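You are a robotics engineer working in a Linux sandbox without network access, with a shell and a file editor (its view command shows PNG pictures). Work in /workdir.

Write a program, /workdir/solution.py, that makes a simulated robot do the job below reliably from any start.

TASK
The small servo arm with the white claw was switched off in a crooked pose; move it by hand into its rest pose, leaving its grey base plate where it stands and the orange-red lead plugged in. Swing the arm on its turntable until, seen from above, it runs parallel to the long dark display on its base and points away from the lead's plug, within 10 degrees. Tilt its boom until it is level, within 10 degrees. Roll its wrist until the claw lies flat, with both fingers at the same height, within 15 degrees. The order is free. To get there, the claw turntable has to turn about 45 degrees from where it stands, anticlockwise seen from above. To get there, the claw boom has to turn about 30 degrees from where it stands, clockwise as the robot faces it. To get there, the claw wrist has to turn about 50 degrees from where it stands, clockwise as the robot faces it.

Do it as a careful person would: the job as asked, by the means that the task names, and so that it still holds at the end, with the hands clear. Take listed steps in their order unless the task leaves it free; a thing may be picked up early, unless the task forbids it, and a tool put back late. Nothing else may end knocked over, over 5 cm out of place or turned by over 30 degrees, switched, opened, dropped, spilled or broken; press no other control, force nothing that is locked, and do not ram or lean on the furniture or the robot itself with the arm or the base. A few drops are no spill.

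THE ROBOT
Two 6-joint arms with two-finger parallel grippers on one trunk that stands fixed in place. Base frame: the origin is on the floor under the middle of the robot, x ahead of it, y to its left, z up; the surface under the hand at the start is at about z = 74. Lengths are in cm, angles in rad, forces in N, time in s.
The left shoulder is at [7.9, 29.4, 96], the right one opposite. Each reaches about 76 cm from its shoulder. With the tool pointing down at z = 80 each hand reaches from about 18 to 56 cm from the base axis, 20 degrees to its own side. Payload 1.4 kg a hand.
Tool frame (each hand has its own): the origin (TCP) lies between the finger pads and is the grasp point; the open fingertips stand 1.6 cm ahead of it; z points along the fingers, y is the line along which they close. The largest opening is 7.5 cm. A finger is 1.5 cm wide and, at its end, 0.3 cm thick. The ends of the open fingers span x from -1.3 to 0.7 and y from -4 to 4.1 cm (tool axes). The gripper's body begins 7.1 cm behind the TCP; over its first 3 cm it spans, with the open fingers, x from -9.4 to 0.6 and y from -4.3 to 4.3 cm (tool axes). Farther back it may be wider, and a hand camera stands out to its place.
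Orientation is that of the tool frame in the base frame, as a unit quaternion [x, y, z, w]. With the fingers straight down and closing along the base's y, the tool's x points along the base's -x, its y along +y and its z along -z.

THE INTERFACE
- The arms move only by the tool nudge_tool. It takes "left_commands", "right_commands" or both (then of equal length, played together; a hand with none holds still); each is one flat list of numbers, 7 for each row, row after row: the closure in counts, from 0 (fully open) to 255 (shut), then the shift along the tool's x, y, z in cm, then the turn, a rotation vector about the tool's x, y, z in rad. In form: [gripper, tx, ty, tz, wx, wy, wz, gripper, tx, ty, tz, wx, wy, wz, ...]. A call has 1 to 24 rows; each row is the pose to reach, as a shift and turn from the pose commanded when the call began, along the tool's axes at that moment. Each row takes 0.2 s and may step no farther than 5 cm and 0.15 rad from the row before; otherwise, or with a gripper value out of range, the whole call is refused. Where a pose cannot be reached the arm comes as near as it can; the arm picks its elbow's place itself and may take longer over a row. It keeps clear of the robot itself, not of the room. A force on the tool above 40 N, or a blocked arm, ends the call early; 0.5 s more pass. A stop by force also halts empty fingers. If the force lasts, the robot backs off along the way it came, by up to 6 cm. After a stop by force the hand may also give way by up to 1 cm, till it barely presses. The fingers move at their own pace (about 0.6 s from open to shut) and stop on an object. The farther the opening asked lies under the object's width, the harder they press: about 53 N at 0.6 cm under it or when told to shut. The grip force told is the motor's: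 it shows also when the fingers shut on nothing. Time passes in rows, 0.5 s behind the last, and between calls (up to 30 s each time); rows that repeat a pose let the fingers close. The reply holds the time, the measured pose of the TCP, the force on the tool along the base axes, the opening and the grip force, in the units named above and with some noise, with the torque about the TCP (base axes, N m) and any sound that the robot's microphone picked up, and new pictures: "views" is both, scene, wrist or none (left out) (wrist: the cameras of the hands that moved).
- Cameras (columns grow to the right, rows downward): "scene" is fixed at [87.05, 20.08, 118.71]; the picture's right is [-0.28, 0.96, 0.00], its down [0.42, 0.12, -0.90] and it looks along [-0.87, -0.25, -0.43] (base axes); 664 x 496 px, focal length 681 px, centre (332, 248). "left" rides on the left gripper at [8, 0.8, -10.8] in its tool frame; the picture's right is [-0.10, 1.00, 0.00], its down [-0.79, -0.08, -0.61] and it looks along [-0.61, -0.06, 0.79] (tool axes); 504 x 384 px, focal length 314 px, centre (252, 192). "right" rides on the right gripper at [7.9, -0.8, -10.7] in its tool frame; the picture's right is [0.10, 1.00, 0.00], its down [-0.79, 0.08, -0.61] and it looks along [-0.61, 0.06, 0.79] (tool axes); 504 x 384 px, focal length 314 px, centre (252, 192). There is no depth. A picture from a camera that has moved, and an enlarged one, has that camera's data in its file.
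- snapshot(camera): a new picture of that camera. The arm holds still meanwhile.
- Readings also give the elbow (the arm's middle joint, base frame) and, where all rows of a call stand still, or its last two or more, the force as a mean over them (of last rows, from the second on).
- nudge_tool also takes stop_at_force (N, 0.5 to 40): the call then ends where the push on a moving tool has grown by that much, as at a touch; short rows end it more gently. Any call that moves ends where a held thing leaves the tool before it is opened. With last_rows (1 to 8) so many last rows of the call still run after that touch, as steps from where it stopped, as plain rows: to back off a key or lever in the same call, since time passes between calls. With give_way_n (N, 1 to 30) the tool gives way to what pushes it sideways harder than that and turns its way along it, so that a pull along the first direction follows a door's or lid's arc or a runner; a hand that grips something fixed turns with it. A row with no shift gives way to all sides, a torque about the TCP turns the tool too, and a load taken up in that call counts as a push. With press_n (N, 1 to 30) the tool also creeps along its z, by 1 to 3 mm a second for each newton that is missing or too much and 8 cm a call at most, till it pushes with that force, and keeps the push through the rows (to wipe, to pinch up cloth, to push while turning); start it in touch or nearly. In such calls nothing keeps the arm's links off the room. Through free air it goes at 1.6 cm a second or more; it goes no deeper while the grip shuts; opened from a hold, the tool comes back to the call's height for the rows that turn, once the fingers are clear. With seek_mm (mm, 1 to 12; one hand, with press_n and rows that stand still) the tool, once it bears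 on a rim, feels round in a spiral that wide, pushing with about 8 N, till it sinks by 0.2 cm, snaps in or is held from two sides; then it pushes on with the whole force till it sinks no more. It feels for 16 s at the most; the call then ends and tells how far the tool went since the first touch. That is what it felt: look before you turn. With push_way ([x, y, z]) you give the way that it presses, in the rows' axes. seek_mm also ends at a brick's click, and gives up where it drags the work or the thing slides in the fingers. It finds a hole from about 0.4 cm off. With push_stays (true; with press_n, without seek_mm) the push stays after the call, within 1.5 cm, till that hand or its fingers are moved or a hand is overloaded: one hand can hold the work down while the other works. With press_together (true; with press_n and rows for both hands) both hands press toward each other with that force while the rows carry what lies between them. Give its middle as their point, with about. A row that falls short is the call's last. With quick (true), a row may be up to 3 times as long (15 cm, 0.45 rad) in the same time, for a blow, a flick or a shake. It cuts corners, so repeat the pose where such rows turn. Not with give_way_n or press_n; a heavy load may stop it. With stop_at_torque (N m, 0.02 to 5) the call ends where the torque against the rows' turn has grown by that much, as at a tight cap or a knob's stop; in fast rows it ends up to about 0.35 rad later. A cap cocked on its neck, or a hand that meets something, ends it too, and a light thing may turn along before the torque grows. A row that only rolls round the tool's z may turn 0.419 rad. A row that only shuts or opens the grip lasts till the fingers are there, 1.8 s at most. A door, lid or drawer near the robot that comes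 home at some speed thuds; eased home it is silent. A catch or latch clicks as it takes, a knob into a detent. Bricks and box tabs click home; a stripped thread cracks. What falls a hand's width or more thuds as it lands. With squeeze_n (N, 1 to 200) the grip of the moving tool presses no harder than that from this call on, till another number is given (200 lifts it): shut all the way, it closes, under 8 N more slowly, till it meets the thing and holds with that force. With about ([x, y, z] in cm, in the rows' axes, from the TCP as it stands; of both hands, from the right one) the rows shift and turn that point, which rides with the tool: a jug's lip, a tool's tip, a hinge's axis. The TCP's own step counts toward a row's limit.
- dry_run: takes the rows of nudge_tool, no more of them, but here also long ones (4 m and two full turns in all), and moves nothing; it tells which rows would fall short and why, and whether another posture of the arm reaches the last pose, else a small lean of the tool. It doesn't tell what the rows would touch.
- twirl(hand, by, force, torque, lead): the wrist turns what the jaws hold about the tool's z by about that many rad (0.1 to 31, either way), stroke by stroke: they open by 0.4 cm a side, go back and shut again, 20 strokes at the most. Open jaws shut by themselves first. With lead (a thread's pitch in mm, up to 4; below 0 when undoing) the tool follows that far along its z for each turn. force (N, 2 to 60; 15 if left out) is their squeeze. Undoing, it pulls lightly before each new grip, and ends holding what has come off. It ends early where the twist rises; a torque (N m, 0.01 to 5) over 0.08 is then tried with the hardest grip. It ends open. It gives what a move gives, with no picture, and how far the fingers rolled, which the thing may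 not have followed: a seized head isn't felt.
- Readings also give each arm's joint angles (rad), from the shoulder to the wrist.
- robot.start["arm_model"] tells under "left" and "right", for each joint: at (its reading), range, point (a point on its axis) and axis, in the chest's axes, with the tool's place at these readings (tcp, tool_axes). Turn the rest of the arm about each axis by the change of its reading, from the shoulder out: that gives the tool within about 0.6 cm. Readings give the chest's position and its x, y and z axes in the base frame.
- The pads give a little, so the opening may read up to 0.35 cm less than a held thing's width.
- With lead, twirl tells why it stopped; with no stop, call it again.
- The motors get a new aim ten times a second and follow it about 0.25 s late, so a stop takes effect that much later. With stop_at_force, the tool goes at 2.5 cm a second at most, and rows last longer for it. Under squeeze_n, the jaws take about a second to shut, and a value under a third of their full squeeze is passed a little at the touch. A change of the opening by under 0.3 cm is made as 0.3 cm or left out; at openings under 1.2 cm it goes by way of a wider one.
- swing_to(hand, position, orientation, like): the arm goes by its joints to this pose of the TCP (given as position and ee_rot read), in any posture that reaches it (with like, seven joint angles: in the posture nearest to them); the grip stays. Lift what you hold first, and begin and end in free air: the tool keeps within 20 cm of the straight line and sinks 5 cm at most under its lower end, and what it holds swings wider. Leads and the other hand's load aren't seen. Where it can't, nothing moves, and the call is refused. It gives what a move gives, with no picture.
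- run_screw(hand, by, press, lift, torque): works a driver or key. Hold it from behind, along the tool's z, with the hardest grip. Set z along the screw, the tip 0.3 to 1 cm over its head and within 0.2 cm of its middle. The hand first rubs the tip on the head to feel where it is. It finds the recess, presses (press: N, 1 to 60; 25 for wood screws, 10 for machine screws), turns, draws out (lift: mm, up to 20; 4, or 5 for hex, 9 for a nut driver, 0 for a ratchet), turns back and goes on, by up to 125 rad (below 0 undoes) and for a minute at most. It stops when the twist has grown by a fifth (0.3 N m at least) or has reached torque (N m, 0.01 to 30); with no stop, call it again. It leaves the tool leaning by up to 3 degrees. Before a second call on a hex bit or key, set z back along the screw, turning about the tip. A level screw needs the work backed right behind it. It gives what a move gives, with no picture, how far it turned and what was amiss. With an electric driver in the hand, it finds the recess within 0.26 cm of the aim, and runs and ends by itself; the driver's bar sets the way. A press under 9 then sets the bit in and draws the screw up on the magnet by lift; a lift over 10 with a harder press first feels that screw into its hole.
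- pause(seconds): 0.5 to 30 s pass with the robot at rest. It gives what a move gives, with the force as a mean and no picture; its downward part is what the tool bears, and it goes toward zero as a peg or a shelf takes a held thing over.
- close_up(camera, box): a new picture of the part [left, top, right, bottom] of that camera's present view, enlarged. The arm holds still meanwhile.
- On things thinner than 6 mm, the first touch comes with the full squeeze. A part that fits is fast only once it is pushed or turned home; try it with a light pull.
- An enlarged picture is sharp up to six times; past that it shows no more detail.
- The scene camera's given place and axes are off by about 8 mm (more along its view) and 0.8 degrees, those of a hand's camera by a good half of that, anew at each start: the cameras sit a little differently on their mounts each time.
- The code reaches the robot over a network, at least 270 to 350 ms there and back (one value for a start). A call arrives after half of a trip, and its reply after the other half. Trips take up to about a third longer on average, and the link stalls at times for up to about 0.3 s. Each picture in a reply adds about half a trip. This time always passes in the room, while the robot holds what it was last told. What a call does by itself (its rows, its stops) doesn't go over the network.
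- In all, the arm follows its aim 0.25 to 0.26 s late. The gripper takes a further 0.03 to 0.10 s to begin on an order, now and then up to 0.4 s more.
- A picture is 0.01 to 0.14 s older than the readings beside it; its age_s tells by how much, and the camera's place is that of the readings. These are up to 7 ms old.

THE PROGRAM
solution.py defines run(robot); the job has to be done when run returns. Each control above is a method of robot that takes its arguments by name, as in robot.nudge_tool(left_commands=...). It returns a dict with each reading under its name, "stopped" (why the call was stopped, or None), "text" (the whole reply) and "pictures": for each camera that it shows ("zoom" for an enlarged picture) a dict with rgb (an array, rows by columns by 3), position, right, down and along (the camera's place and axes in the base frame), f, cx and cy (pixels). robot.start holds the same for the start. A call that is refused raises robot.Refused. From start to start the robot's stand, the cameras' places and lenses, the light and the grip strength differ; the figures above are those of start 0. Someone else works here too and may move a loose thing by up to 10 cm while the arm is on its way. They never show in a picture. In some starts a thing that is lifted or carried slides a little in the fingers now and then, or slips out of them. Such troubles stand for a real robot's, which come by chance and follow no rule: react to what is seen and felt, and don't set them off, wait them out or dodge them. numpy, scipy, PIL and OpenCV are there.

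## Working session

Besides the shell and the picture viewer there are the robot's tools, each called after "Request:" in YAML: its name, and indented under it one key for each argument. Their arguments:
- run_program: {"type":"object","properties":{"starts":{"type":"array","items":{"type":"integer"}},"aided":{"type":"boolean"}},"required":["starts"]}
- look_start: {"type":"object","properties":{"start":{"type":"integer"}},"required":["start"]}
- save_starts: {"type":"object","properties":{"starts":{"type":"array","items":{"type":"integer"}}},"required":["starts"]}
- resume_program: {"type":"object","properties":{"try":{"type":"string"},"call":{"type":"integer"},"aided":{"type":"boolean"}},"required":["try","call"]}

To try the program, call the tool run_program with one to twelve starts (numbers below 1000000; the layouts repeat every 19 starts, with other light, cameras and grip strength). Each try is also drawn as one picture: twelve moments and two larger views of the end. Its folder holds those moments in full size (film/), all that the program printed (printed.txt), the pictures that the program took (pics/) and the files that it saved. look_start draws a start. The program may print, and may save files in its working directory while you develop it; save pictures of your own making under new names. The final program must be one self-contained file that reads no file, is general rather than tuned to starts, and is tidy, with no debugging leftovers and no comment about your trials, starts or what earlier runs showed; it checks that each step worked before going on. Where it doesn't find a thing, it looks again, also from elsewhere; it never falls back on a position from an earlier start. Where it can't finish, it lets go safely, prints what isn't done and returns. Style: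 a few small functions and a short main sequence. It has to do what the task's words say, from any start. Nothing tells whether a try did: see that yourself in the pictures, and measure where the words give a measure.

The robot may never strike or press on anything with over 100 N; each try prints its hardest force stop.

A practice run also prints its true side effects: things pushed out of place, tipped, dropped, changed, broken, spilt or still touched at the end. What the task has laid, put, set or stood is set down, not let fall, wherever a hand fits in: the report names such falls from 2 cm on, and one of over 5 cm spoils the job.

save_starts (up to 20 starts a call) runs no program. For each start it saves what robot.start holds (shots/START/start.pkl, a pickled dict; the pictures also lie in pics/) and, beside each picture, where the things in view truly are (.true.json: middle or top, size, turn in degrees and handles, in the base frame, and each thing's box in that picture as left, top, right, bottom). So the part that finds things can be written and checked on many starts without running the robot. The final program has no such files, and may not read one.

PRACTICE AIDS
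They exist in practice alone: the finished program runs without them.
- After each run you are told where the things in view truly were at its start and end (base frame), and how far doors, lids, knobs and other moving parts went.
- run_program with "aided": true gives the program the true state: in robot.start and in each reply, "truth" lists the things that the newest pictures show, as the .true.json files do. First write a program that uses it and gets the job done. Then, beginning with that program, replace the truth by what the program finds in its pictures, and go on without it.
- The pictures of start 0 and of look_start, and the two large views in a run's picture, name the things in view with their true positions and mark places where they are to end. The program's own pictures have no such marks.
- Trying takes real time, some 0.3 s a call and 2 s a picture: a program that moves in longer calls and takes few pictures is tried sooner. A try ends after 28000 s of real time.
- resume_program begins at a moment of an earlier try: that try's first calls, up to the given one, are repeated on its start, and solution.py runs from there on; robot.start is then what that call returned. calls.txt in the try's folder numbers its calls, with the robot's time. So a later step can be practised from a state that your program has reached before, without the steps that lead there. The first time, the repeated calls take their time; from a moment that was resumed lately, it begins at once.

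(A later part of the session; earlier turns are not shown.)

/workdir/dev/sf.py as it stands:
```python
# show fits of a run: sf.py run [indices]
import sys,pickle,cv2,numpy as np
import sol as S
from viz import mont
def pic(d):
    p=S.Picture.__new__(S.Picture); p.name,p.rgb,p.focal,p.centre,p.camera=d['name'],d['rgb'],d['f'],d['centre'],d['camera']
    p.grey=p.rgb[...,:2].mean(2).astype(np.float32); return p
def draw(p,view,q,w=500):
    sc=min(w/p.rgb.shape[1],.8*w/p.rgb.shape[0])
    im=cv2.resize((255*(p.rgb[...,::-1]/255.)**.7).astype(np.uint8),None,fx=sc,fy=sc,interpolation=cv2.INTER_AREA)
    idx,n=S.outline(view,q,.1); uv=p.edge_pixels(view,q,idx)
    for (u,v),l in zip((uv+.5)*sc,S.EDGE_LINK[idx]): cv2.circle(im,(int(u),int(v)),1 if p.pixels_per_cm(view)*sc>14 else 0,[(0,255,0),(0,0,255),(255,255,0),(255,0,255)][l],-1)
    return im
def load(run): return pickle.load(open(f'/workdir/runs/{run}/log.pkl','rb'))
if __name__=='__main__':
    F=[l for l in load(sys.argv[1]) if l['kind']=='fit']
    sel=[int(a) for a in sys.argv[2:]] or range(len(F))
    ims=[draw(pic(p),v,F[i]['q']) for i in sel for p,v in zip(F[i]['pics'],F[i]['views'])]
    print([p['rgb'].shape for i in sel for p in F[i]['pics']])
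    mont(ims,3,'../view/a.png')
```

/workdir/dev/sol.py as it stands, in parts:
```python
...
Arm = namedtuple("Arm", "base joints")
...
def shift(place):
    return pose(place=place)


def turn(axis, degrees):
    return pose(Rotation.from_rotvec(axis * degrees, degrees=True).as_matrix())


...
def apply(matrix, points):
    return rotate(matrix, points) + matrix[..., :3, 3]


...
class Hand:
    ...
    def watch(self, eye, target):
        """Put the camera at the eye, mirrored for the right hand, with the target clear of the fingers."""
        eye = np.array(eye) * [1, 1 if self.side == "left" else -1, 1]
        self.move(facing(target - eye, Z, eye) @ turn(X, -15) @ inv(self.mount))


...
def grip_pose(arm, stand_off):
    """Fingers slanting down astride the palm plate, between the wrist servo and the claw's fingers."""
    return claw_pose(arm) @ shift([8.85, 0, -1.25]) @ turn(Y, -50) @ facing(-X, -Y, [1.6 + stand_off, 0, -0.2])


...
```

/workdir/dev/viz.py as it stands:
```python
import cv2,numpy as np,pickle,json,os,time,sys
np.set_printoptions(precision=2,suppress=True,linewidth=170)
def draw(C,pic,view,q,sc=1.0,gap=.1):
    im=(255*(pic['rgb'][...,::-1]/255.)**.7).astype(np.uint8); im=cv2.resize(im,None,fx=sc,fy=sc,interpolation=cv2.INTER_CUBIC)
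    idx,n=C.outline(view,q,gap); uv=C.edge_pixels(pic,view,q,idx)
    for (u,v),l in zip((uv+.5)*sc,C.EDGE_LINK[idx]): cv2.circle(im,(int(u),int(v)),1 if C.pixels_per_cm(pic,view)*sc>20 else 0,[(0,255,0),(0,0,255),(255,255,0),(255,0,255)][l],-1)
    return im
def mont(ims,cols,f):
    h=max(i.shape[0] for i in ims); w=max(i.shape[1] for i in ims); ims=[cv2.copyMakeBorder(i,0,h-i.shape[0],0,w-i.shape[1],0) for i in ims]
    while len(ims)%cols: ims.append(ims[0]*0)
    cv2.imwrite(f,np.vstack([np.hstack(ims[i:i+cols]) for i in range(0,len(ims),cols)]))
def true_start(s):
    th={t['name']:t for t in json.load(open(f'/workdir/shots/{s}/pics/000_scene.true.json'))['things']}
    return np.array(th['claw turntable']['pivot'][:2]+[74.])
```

```bash
cd /workdir/runs; for s in 40 5; do echo == $s; head -14 010_start$s/notes.txt | sed 's/TRUE.*//; s/from \[[^]]*\]//'; done; for s in 0; do echo == $s; cat 010_start$s/notes.txt | sed 's/, 17.5, .*//; s/from \[[^]]*\]//'; done
```

```text
== 40
 tips [168.16 149.5  329.75 161.5 ] [ 0.23  0.05 -1.03] 0.051
 fit ['right', 'left', 'scene']  q [-46.77  30.94  49.83] sp [0.88 0.66 2.56] sh [0.44 0.43 0.38] ls [0.5  0.44 0.49 0.45] 
 fit ['right', 'left', 'scene']  q [-45.62  30.57  51.1 ] sp [0.68 0.5  1.62] sh [0.6  0.57 0.66] ls [0.6  0.7  0.8  0.66] 
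 fit ['right']  q [-45.45  29.87  50.66] sp [0.98 0.92 1.36] sh [0.51] ls [0.38 0.4  0.63 0.55] 
   miss 14.0 [ 1.7  -1.48  0.4  -2.26 -2.04  1.96] err [ 1.26  0.67 -0.86] base [49.85  5.47 74.03]
 fit ['right']  q [-45.03  30.27  50.75] sp [0.96 0.93 1.52] sh [0.56] ls [0.51 0.41 0.62 0.55] 
   miss 8 [ 1.68 -1.41 -5.45 -2.52 -1.88  1.98] err [ 0.9   0.66 -1.2 ] base [49.68  5.49 73.92]
 fit ['right', 'left', 'scene']  q [-45.12  30.6   51.51] sp [0.77 0.59 1.85] sh [0.6  0.44 0.51] ls [0.62 0.5  0.65 0.48] 
 fit ['right', 'left', 'scene']  q [-45.34  30.42  51.12] sp [0.68 0.5  1.78] sh [0.6  0.58 0.63] ls [0.63 0.75 0.72 0.62] 
 fit ['right']  q [-44.83  29.77  50.57] sp [0.93 0.91 1.42] sh [0.51] ls [0.42 0.41 0.68 0.45] 
   miss 14.0 [ 1.38 -1.38  0.55 -2.98 -2.16  2.67] err [ 1.25  0.56 -1.05] base [49.8   5.56 74.04]
 fit ['right']  q [-44.8   30.01  50.38] sp [0.95 0.92 1.4 ] sh [0.53] ls [0.4  0.46 0.71 0.49] 
   miss 8 [ 1.3  -1.34 -5.36 -2.93 -2.21  2.65] err [ 1.04  0.66 -1.11] base [49.72  5.51 74.  ]
 fit ['right', 'left', 'scene']  q [-45.13  30.51  50.84] sp [0.78 0.59 1.8 ] sh [0.57 0.44 0.5 ] ls [0.64 0.5  0.63 0.45] 
== 5
 tips [168.06 148.5  343.97 164.5 ] [-0.13 -0.12  0.26] 0.032
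 fit ['right', 'left', 'scene']  q [-47.    30.19  50.5 ] sp [1.13 0.76 2.69] sh [0.41 0.33 0.27] ls [0.45 0.36 0.42 0.25] 
 fit ['right', 'left', 'scene']  q [-47.25  30.81  50.82] sp [0.73 0.55 1.5 ] sh [0.56 0.54 0.62] ls [0.46 0.62 0.74 0.62] 
 fit ['right']  q [-45.43  29.73  50.8 ] sp [1.06 0.92 1.53] sh [0.49] ls [0.44 0.44 0.47 0.52] 
   miss 14.0 [ 0.99 -0.38 -0.07 -1.83 -3.04  2.71] err [ 1.52 -2.56 -0.41] base [50.53  4.81 73.96]
 fit ['right']  q [-44.89  29.31  51.21] sp [0.98 0.89 1.64] sh [0.52] ls [0.51 0.49 0.47 0.48] 
   miss 8 [ 0.8  -0.42 -5.97 -2.21 -2.36  2.61] err [ 1.66 -2.97 -0.6 ] base [50.52  4.92 74.13]
 fit ['right', 'left', 'scene']  q [-45.67  30.71  50.69] sp [0.7  0.58 1.55] sh [0.55 0.49 0.62] ls [0.62 0.56 0.67 0.52] 
 fit ['right', 'left', 'scene']  q [-45.66  30.6   50.97] sp [0.68 0.53 1.47] sh [0.55 0.6  0.63] ls [0.58 0.68 0.77 0.61] 
 fit ['right']  q [-44.74  29.37  51.31] sp [0.93 0.87 1.61] sh [0.59] ls [0.58 0.53 0.58 0.51] 
   miss 14.0 [ 1.95 -0.94 -0.57 -5.17 -1.3   5.07] err [ 1.9  -2.26  0.36] base [50.61  4.64 74.12]
 fit ['right']  q [-44.89  29.23  51.35] sp [0.95 0.89 1.62] sh [0.58] ls [0.57 0.53 0.59 0.48] 
   miss 8 [ 1.96 -0.94 -6.59 -5.17 -1.34  5.04] err [ 2.   -2.31  0.49] base [50.67  4.64 74.15]
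 fit ['right', 'left', 'scene']  q [-45.33  30.43  50.45] sp [0.71 0.56 1.53] sh [0.52 0.48 0.62] ls [0.57 0.59 0.67 0.53] 
== 0
 tips [174.55 153.5  334.13 167.5 ] [-0.13 -0.12 -1.22] 0.025
 fit ['right', 'left', 'scene']  q [-42.14  29.36  48.47] sp [1.02 0.75 1.59] sh [0.3  0.36 0.54] ls [0.32 0.57 0.69 0.38] TRUE [-45.0, 29.9, 50.0
 fit ['right', 'left', 'scene']  q [-44.5   30.23  50.3 ] sp [0.69 0.57 1.24] sh [0.58 0.6  0.58] ls [0.6  0.59 0.77 0.6 ] TRUE [-45.0, 29.9, 50.0
 fit ['right']  q [-44.96  29.1   51.54] sp [0.96 0.86 1.7 ] sh [0.58] ls [0.49 0.66 0.54 0.56] TRUE [-45.0, 29.9, 50.0
   miss 14.0 [-0.06 -0.81 -0.19 -0.44  1.6  -4.38] err [ 2.21  1.33 -4.04] base [44.47  4.84 73.79]
 fit ['right']  q [-45.03  30.13  50.01] sp [1.02 0.92 1.28] sh [0.49] ls [0.46 0.39 0.46 0.53] TRUE [-45.0, 29.9, 50.0
   miss 8 [-0.03  0.67  0.26  1.48  0.18 -1.71] err [ 1.45  1.76 -4.88] base [44.45  4.76 73.72]
 fit ['right']  q [-45.09  30.3   49.92] sp [1.63 1.09 1.36] sh [0.5] ls [0.29 0.58 0.62 0.52] TRUE [-45.0, 29.9, 50.0
   miss 4 [-0.06 -0.59 -0.83  0.62  0.    0.61] err [ 1.33  2.53 -5.  ] base [44.6   4.71 73.59]
 fit ['right']  q [-44.26  30.72  50.32] sp [1.8  1.13 1.29] sh [0.5] ls [0.42 0.56 0.4  0.47] TRUE [-45.0, 29.9, 50.0
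   miss 1.5 [ 0.11  0.02  0.01 -0.41  0.31  0.09] err [ 1.22  2.38 -6.02] base [44.52  4.85 73.57]
 fit ['right']  q [-44.05  31.53  50.57] sp [2.33 1.52 1.28] sh [0.51] ls [0.24 0.69 0.67 0.44] TRUE [-45.0, 29.9, 50.0
 fit ['right', 'left', 'scene']  q [-44.99  30.98  51.39] sp [0.75 0.65 1.34] sh [0.35 0.52 0.58] ls [0.51 0.53 0.74 0.45] TRUE [-45.0, 29.9, 50.0
 fit ['right', 'left', 'scene']  q [-45.63  30.55  50.49] sp [0.7  0.57 1.28] sh [0.6  0.63 0.59] ls [0.6  0.67 0.78 0.61] TRUE [-45.0, 29.9, 50.0
 fit ['right']  q [-44.91  29.41  51.7 ] sp [0.96 0.86 1.66] sh [0.51] ls [0.45 0.55 0.48 0.52] TRUE [-45.0, 29.9, 50.0
   miss 14.0 [-0.06 -0.87 -0.4  -0.95 -1.29  1.14] err [ 2.19  0.46 -5.64] base [44.32  5.33 73.72]
 fit ['right']  q [-44.94  29.52  51.02] sp [0.97 0.95 1.48] sh [0.53] ls [0.52 0.42 0.57 0.47] TRUE [-45.0, 29.9, 50.0
   miss 8 [-0.36  0.05 -0.59  0.49 -0.69 -0.3 ] err [ 2.02  0.44 -5.84] base [44.53  5.11 73.73]
 fit ['right']  q [-44.31  30.    49.68] sp [1.47 1.09 1.33] sh [0.55] ls [0.41 0.53 0.72 0.48] TRUE [-45.0, 29.9, 50.0
   miss 4 [ 0.02 -0.14  0.05  1.03  0.88 -0.44] err [ 1.19  0.82 -6.31] base [44.39  5.09 73.65]
 fit ['right']  q [-43.59  30.59  50.39] sp [1.44 1.16 1.29] sh [0.54] ls [0.5  0.59 0.46 0.45] TRUE [-45.0, 29.9, 50.0
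   miss 1.5 [ 0.05  0.07  0.03 -0.1   0.19 -0.06] err [ 1.34  0.83 -7.5 ] base [44.28  5.1  73.58]
 fit ['right']  q [-43.14  30.95  50.46] sp [2.09 1.55 1.29] sh [0.55] ls [0.28 0.71 0.64 0.52] TRUE [-45.0, 29.9, 50.0
   miss 0 [ 0.01 -0.07 -0.1   0.32  0.01  0.32] err [ 1.42  0.72 -8.05] base [44.29  5.17 73.46]
 fingers 4.41 9.9
 fit ['right', 'left', 'scene']  q [-2.79 -4.8  -3.4 ] sp [0.65 0.64 1.43] sh [0.5  0.54 0.5 ] ls [0.6  0.65 0.63 0.19] TRUE [-3.2, -5.9, -5.4
 fingers 7.49 0.0
 fit ['right', 'left', 'scene']  q [-1.98 -5.66 -3.58] sp [0.62 0.64 1.34] sh [0.41 0.51 0.49] ls [0.6  0.55 0.55 0.45] TRUE [-3.2, -5.9, -5.4
 fit ['right', 'left', 'scene']  q [-2.68 -5.85 -4.99] sp [0.57 0.55 1.04] sh [0.62 0.55 0.57] ls [0.63 0.71 0.66 0.48] TRUE [-3.2, -5.9, -5.4
 fit ['right']  q [-0.18 -6.26 -4.38] sp [2.28 1.83 5.  ] sh [0.33] ls [0.17 0.27 0.51 0.08] TRUE [-3.2, -5.9, -5.4
 fit ['right', 'left', 'scene']  q [-1.72 -5.94 -5.36] sp [0.63 0.64 1.33] sh [0.41 0.52 0.51] ls [0.55 0.59 0.59 0.36] TRUE [-3.2, -5.9, -5.4
 fit ['right', 'left', 'scene']  q [-2.5  -5.91 -5.13] sp [0.56 0.55 1.04] sh [0.63 0.6  0.59] ls [0.67 0.74 0.68 0.47] TRUE [-3.2, -5.9, -5.4
 fit ['right']  q [-0.68 -5.89 -4.86] sp [1.62 1.97 1.3 ] sh [0.43] ls [0.29 0.09 0.52 0.48] TRUE [-3.2, -5.9, -5.4
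 fit ['right', 'left', 'scene']  q [-1.99 -5.83 -5.23] sp [0.63 0.65 1.39] sh [0.41 0.53 0.48] ls [0.58 0.56 0.59 0.32] TRUE [-3.2, -5.9, -5.4
 fit ['right', 'left', 'scene']  q [-2.72 -5.93 -5.08] sp [0.59 0.54 1.04] sh [0.6  0.54 0.56] ls [0.6  0.74 0.68 0.47] TRUE [-3.2, -5.9, -5.4
 fit ['right']  q [-1.58 -6.61 -4.65] sp [1.2  1.69 3.75] sh [0.3] ls [0.21 0.31 0.41 0.09] TRUE [-3.2, -5.9, -5.4
 fit ['right', 'left', 'scene']  q [-2.16 -5.86 -5.44] sp [0.62 0.63 1.37] sh [0.38 0.53 0.5 ] ls [0.58 0.55 0.61 0.34] TRUE [-3.2, -5.9, -5.4
 fit ['right', 'left', 'scene']  q [-2.77 -5.9  -5.23] sp [0.6  0.53 1.03] sh [0.58 0.58 0.55] ls [0.53 0.75 0.69 0.47] TRUE [-3.2, -5.9, -5.4
```

```bash
cd /workdir/dev; python - <<'EOF'
from sf import *
F=[l for l in load('010_start0') if l['kind']=='fit']
ims=[draw(pic(l['pics'][0]),l['views'][0],l['q']) for l in F if len(l['pics'])==1]
ims=[ims[i] for i in (0,2,4,10,11,12)]
for n in ('010_start40','010_start5'):
    F=[l for l in load(n) if l['kind']=='fit']
    ims+=[draw(pic(l['pics'][0]),l['views'][0],l['q']) for l in F if len(l['pics'])==1][:1]
    print([l['pics'][0]['camera'][:3,3] for l in F if len(l['pics'])==1][:4])
mont(ims,3,'../view/a.png')
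EOF
ls ../runs/010_start40 ../runs/010_start40/film; head -22 ../runs/010_start40/calls.txt
```

```text
[array([ 26.94,  -7.06, 107.79]), array([ 26.82,  -6.84, 107.67]), array([ 27.03,  -6.73, 107.66]), array([ 27.  ,  -6.68, 107.54])]
[array([ 27.79,  -6.36, 106.75]), array([ 27.78,  -6.65, 106.41]), array([ 27.56,  -7.54, 107.39]), array([ 27.4 ,  -7.36, 107.38])]
../runs/010_start40:
calls.txt
film
film.png
log.pkl
notes.txt
pics
printed.txt
solution.py

../runs/010_start40/film:
00_0s.png
01_11s.png
02_18s.png
03_27s.png
04_39s.png
05_41s.png
06_51s.png
07_55s.png
08_65s.png
09_75s.png
10_82s.png
11_86s.png
1 1.8 s nudge_tool
2 3.6 s nudge_tool
3 6.5 s nudge_tool
4 9.2 s nudge_tool
5 9.6 s snapshot
6 10.1 s snapshot
7 10.7 s snapshot
8 13.5 s close_up
9 13.9 s close_up
10 14.5 s close_up
11 17.6 s nudge_tool
12 17.9 s snapshot
13 19.2 s nudge_tool
14 19.5 s snapshot
15 21.5 s nudge_tool
16 22.7 s nudge_tool
17 25.4 s nudge_tool
18 25.8 s snapshot
19 26.2 s snapshot
20 26.7 s snapshot
21 27.5 s close_up
22 28.0 s close_up
```

View /workdir/view/a.png

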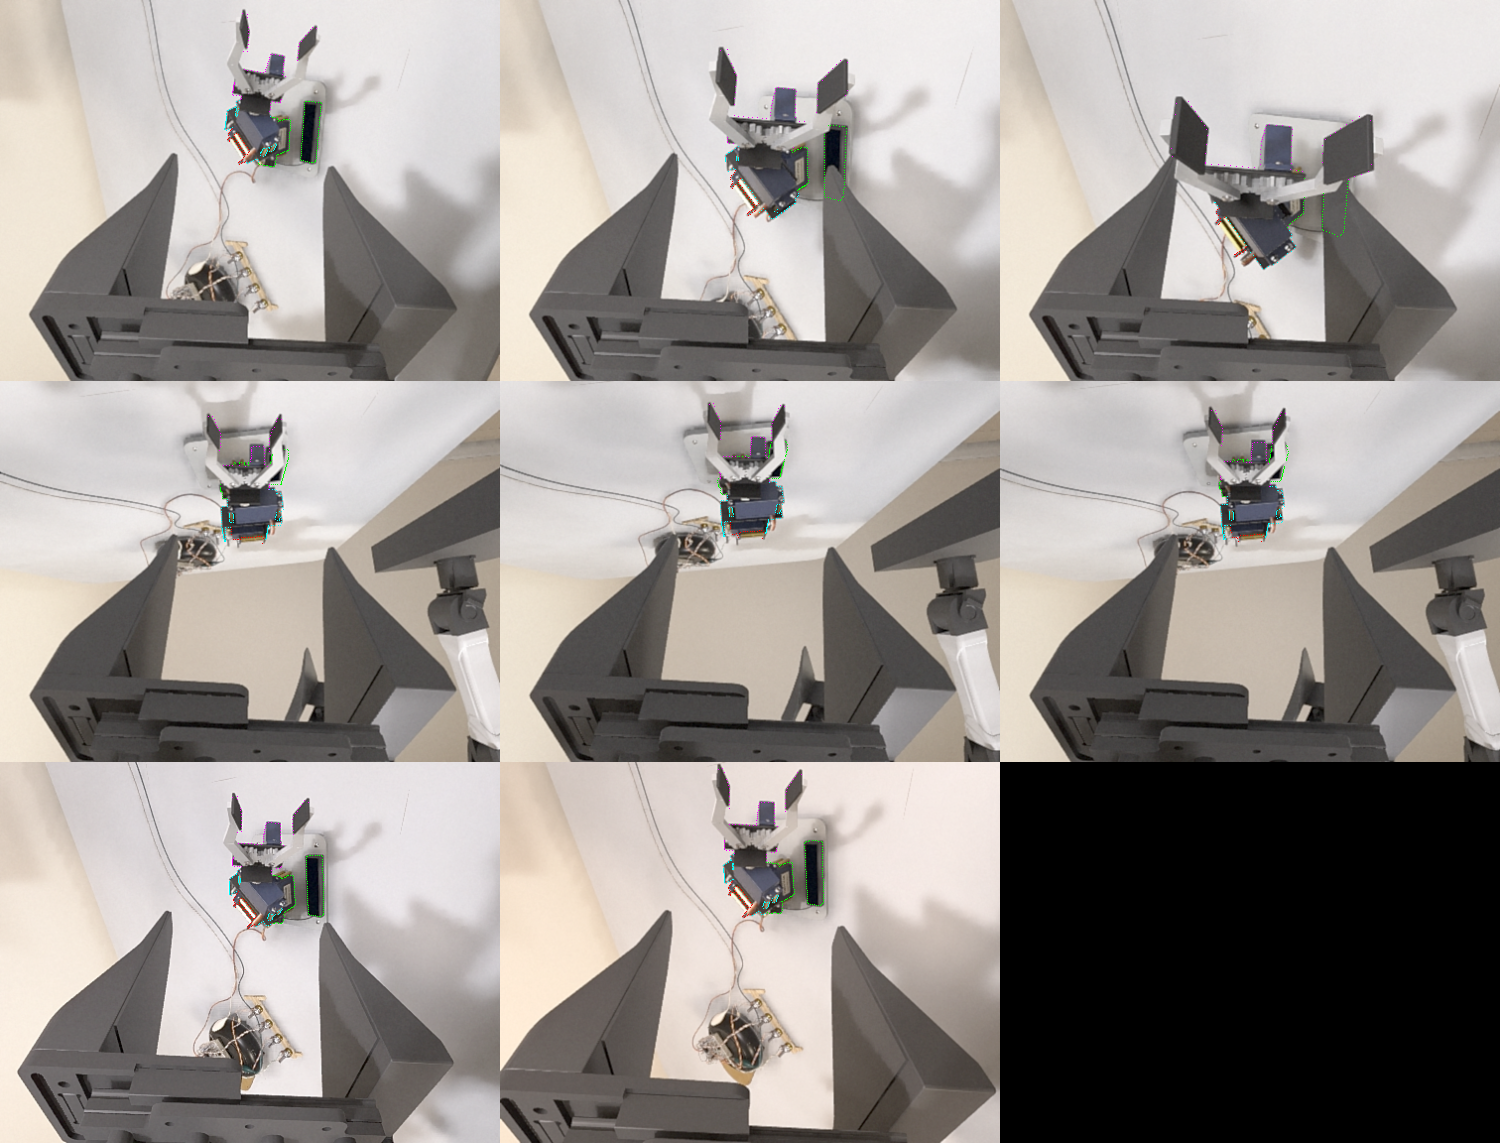

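View /workdir/runs/010_start40/film.png

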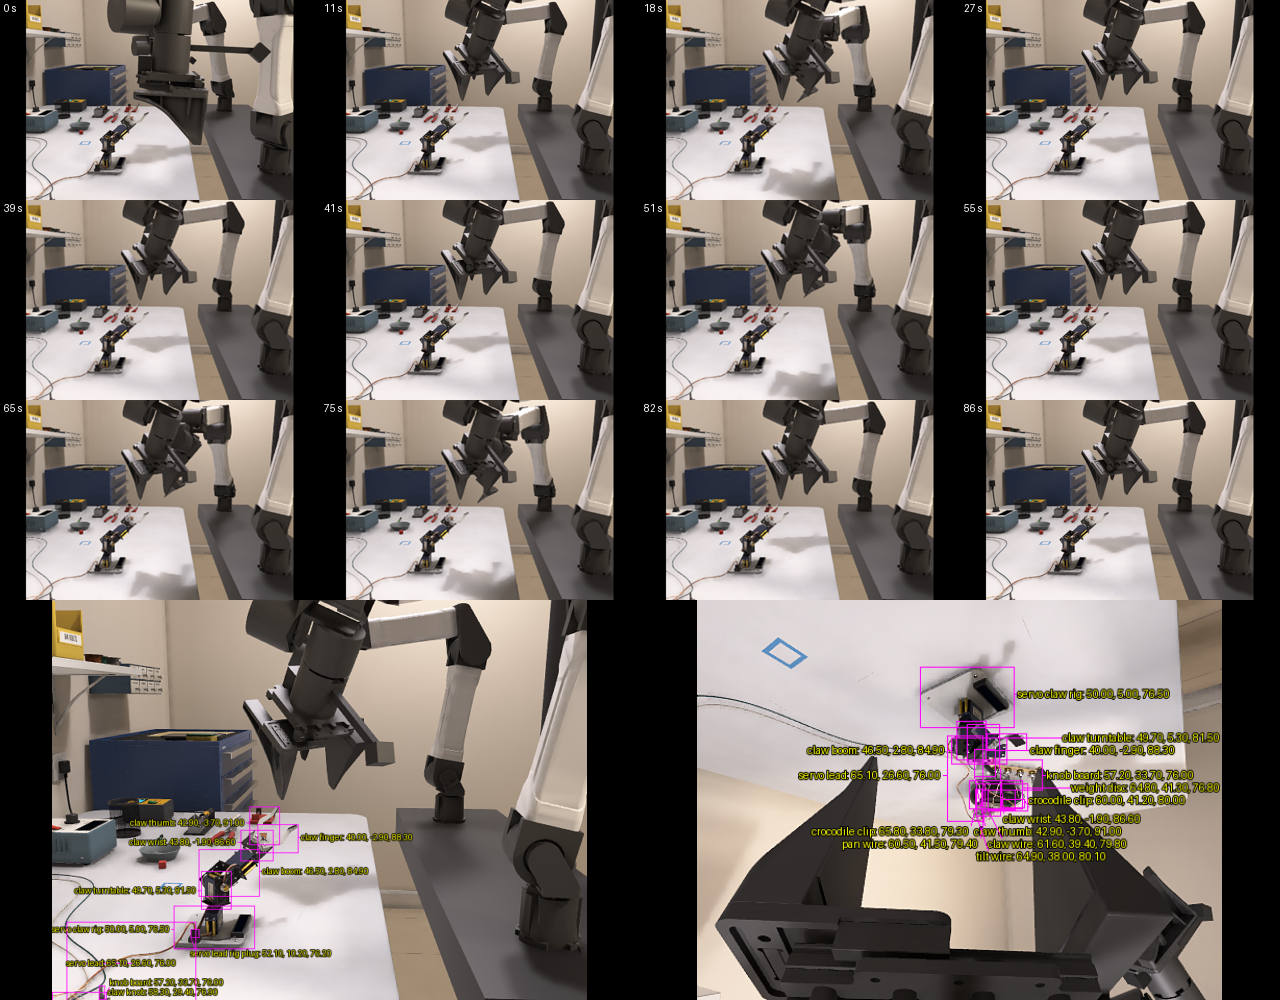

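```bash
cd /workdir; cat > solution.py <<'EOF'
def run(robot):
    rows=[x for k in range(1,7) for x in (0,0,0,k,0,0,0)]
    print(robot.dry_run(right_commands=rows)["text"])
    print(robot.nudge_tool(right_commands=rows)["text"])
EOF
```

```text
(no output)
```

Request:
resume_program:
  try: "010_start40"
  call: 12
  aided: true

```text
start 40: the program ran to its end; ended at 20 s after 2 calls; force stops 0; side effects: none; picture: runs/011_start40/film.png
truly, at the start (base frame, cm): claw turntable middle [49.7, 5.3, 81.5], turned to -45.0 degrees (shut -75.0, open 75.0); claw boom middle [46.5, 2.8, 84.9], turned to 29.9 degrees (shut -25.0, open 50.0); claw wrist middle [43.8, -1.9, 86.6], turned to 50.0 degrees (shut -75.0, open 75.0); claw finger middle [40.0, -2.9, 88.3], turned to 17.5 degrees (shut 0.0, open 35.0); claw thumb middle [42.9, -3.7, 91.0], turned to 17.5 degrees (shut 0.0, open 35.0); servo claw rig middle [50.0, 5.0, 76.5], turned -90.0 degrees; pan knob middle [52.4, 36.9, 76.9], turned to 0.0 degrees (shut -150.0, open 150.0); servo lead rig plug middle [52.1, 10.2, 76.2], turned -90.0 degrees; roll knob middle [54.4, 34.4, 76.9], turned to -0.0 degrees (shut -150.0, open 150.0); crocodile clip middle [60.0, 41.2, 80.0], turned -142.0 degrees; roll wire middle [60.3, 41.6, 79.3]; pan wire middle [60.5, 41.5, 79.4]; knob board middle [57.2, 33.7, 76.0], turned -52.0 degrees; claw wire middle [61.6, 39.4, 79.8]; claw knob middle [58.3, 29.4, 76.9], turned to 0.0 degrees (shut -150.0, open 150.0); tilt wire middle [64.9, 38.0, 80.1]
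truly, at the end (base frame, cm): claw turntable middle [49.7, 5.3, 81.5], turned to -45.0 degrees (shut -75.0, open 75.0); claw boom middle [46.5, 2.8, 84.9], turned to 29.9 degrees (shut -25.0, open 50.0); claw wrist middle [43.8, -1.9, 86.6], turned to 50.0 degrees (shut -75.0, open 75.0); claw thumb middle [42.9, -3.7, 91.0], turned to 17.5 degrees (shut 0.0, open 35.0); claw finger middle [40.0, -2.9, 88.3], turned to 17.5 degrees (shut 0.0, open 35.0); servo claw rig middle [50.0, 5.0, 76.5], turned -90.0 degrees; servo lead rig plug middle [52.1, 10.2, 76.2], turned -90.0 degrees; pan knob middle [52.4, 36.9, 76.9], turned to 0.0 degrees (shut -150.0, open 150.0); roll knob middle [54.4, 34.4, 76.9], turned to -0.0 degrees (shut -150.0, open 150.0); claw knob middle [58.3, 29.4, 76.9], turned to 0.0 degrees (shut -150.0, open 150.0); knob board middle [57.2, 33.7, 76.0], turned -52.0 degrees; crocodile clip middle [60.0, 41.2, 80.0], turned -142.0 degrees; claw wire middle [61.6, 39.4, 79.8]; roll wire middle [60.3, 41.6, 79.3]; pan wire middle [60.5, 41.5, 79.4]; crocodile clip middle [65.8, 33.8, 79.3], turned -142.0 degrees
truly, parts that move: claw turntable turns from -75 (shut) to 75 (open) degrees: -45 at the start, -45 to -45 on the way, -45 at the end; claw boom turns from -25 (shut) to 50 (open) degrees: 29.9 at the start, 29.9 to 29.9 on the way, 29.9 at the end; claw wrist turns from -75 (shut) to 75 (open) degrees: 50 at the start, 50 to 50 on the way, 50 at the end; claw finger turns from 0 (shut) to 35 (open) degrees: 17.5 at the start, 17.5 to 17.5 on the way, 17.5 at the end; claw thumb turns from 0 (shut) to 35 (open) degrees: 17.5 at the start, 17.5 to 17.5 on the way, 17.5 at the end; pan knob turns from -150 (shut) to 150 (open) degrees: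 0 at the start, 0 to 0 on the way, 0 at the end; roll knob turns from -150 (shut) to 150 (open) degrees: -0 at the start, -0 to -0 on the way, -0 at the end; claw knob turns from -150 (shut) to 150 (open) degrees: 0 at the start, 0 to 0 on the way, 0 at the end
right hand would fall short: row 4, 5, 6 (row 4: the arm would meet the other arm; short by 0.6 cm and 0.0 rad; another posture of the arm reaches the last pose)
time: 19.6
left_position: [33.43, 22.32, 101.42]
left_ee_rot: [0.417, 0.862, -0.15, 0.247]
left_wrist_force: [-1.8, 0.7, -2.1]
left_moment: [0.02, 0.01, -0.01]
left_width: 7.49
left_finger_force: 0.2
left_joint angles: [0.11, -0.192, 0.0, 1.899, 1.037, 1.127, -0.7]
left_elbow: [3.01, 30.3, 121.89]
right_position: [36.41, -0.12, 97.86]
right_ee_rot: [-0.567, 0.753, -0.251, 0.219]
right_wrist_force: [-0.4, -0.1, 1.1]
right_moment: [0.0, 0.02, 0.02]
right_width: 7.49
right_finger_force: 0.1
right_joint angles: [1.038, 0.517, 0.0, 1.325, 1.049, 2.21, -0.335]
right_elbow: [13.61, -17.0, 118.99]
right hand out of reach, approached as far as the arm can: row 2 (row 2: the arm would meet the other arm; short by 0.5 cm and 0.0 rad)
right joints allow a turn about the tool's z of: [0.0, -1.745]
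chest position: [0.0, 0.0, 96.01]
chest axes: [[1.0, 0.0, 0.0], [0.0, 1.0, 0.0], [0.0, 0.0, 1.0]]
```

```bash
cd /workdir/dev; python - <<'EOF'
import pickle,os,numpy as np,sol as S,kin as K,clear as C
from numpy.linalg import norm
cams=[]
for s in sorted(int(x) for x in os.listdir('../shots')):
    p=pickle.load(open(f'../shots/{s}/start.pkl','rb'))['pictures']['scene']; cams.append(np.array(p['position']))
cams=np.array(cams); print(cams[np.argsort(cams[:,0])].round().astype(int).tolist())
P=np.vstack(list(C.H.values()))
def armpts(side,T):
    q,e,m=K.ik(side,T); M,J=K.fk(side,q,True); J=[J[1],J[3],J[4],J[5],J[6]]
    L=np.vstack([np.linspace(a,b,10) for a,b in zip(J,J[1:])])
    return np.vstack([S.apply(T,P[::3]),L]),e,m
from scipy.spatial import cKDTree
for eye in ((27,33,106),(27,42,106),(22,42,106),(22,46,104),(30,46,108),(20,46,108),(35,46,108),(25,46,110)):
    W=C.watch('left',eye,(48,0,80)); A,e,m=armpts('left',W); t=cKDTree(A); out=[]
    for xy in ((50,5),(45,5),(50,15),(45,15),(57,12)):
        arm=S.Arm(S.shift([*xy,74])@S.turn(S.Z,-90),S.CROOKED)
        out.append(min(t.query(armpts('right',S.grip_pose(arm,b))[0])[0].min() for b in (14,7,0)))
    occ=[t.query(np.linspace(c,[47,3,84],60))[0].min() for c in cams]
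    print(eye,W[:3,3],round(e,2),round(m,2),'clear',np.array(out),'occl',np.sort(occ)[:6])
EOF
```

```text
[[29, 90, 112], [31, 65, 112], [35, 60, 117], [38, 59, 107], [40, 62, 119], [87, 20, 119], [88, -26, 121], [89, 1, 121], [89, -24, 122], [90, -12, 116], [90, 4, 116], [92, 10, 108], [92, -16, 117], [93, -2, 108], [94, 4, 122], [94, 8, 120], [94, -18, 118], [95, -12, 115], [95, -7, 117], [96, 5, 116], [96, -7, 117], [96, 7, 113], [96, 6, 112], [96, 2, 114], [96, 0, 114], [97, 1, 112], [97, -1, 113], [97, 7, 110], [97, 7, 110], [97, 7, 108], [98, -1, 107], [98, 2, 108], [98, 0, 106], [98, -5, 108], [99, -1, 107]]
(27, 33, 106) [ 33.74  22.34 101.5 ] 0.0 0.5 clear [6.09 7.47 0.39 0.35 1.12] occl [ 5.83  6.84  7.21  8.87  9.7  25.68]
(27, 42, 106) [ 32.75  30.41 102.53] 0.0 0.22 clear [13.65 15.03  4.02  5.8   6.47] occl [ 3.8   4.6   6.35  7.29  8.17 32.  ]
(22, 42, 106) [ 28.82  30.92 102.81] 0.0 0.19 clear [13.35 14.34  3.55  4.73  7.67] occl [ 7.35  7.5  10.17 10.33 10.73 35.14]
(22, 46, 104) [ 28.45  34.52 101.57] 0.0 0.08 clear [17.1  17.76  7.29  8.13 11.24] occl [ 6.02  7.21  9.09  9.19 10.42 37.51]
(30, 46, 108) [ 34.67  33.97 104.4 ] 0.06 0.0 clear [17.72 19.    8.05  9.58  9.34] occl [ 1.66  3.65  4.09  5.91  7.84 33.82]
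(20, 46, 108) [ 26.74  34.86 104.87] 0.81 0.0 clear [16.57 17.59  6.76  8.02 11.26] occl [ 8.49  8.52 11.71 11.76 12.12 39.91]
(35, 46, 108) [ 38.46  33.63 104.22] 0.63 0.0 clear [18.54 18.83  9.   10.27 10.13] occl [ 0.87  1.32  1.67  5.1   7.26 31.03]
(25, 46, 110) [ 30.72  34.49 106.24] 0.87 0.0 clear [16.94 18.39  7.49  8.66  9.53] occl [ 5.24  6.39  8.01  9.46 10.61 37.41]
```

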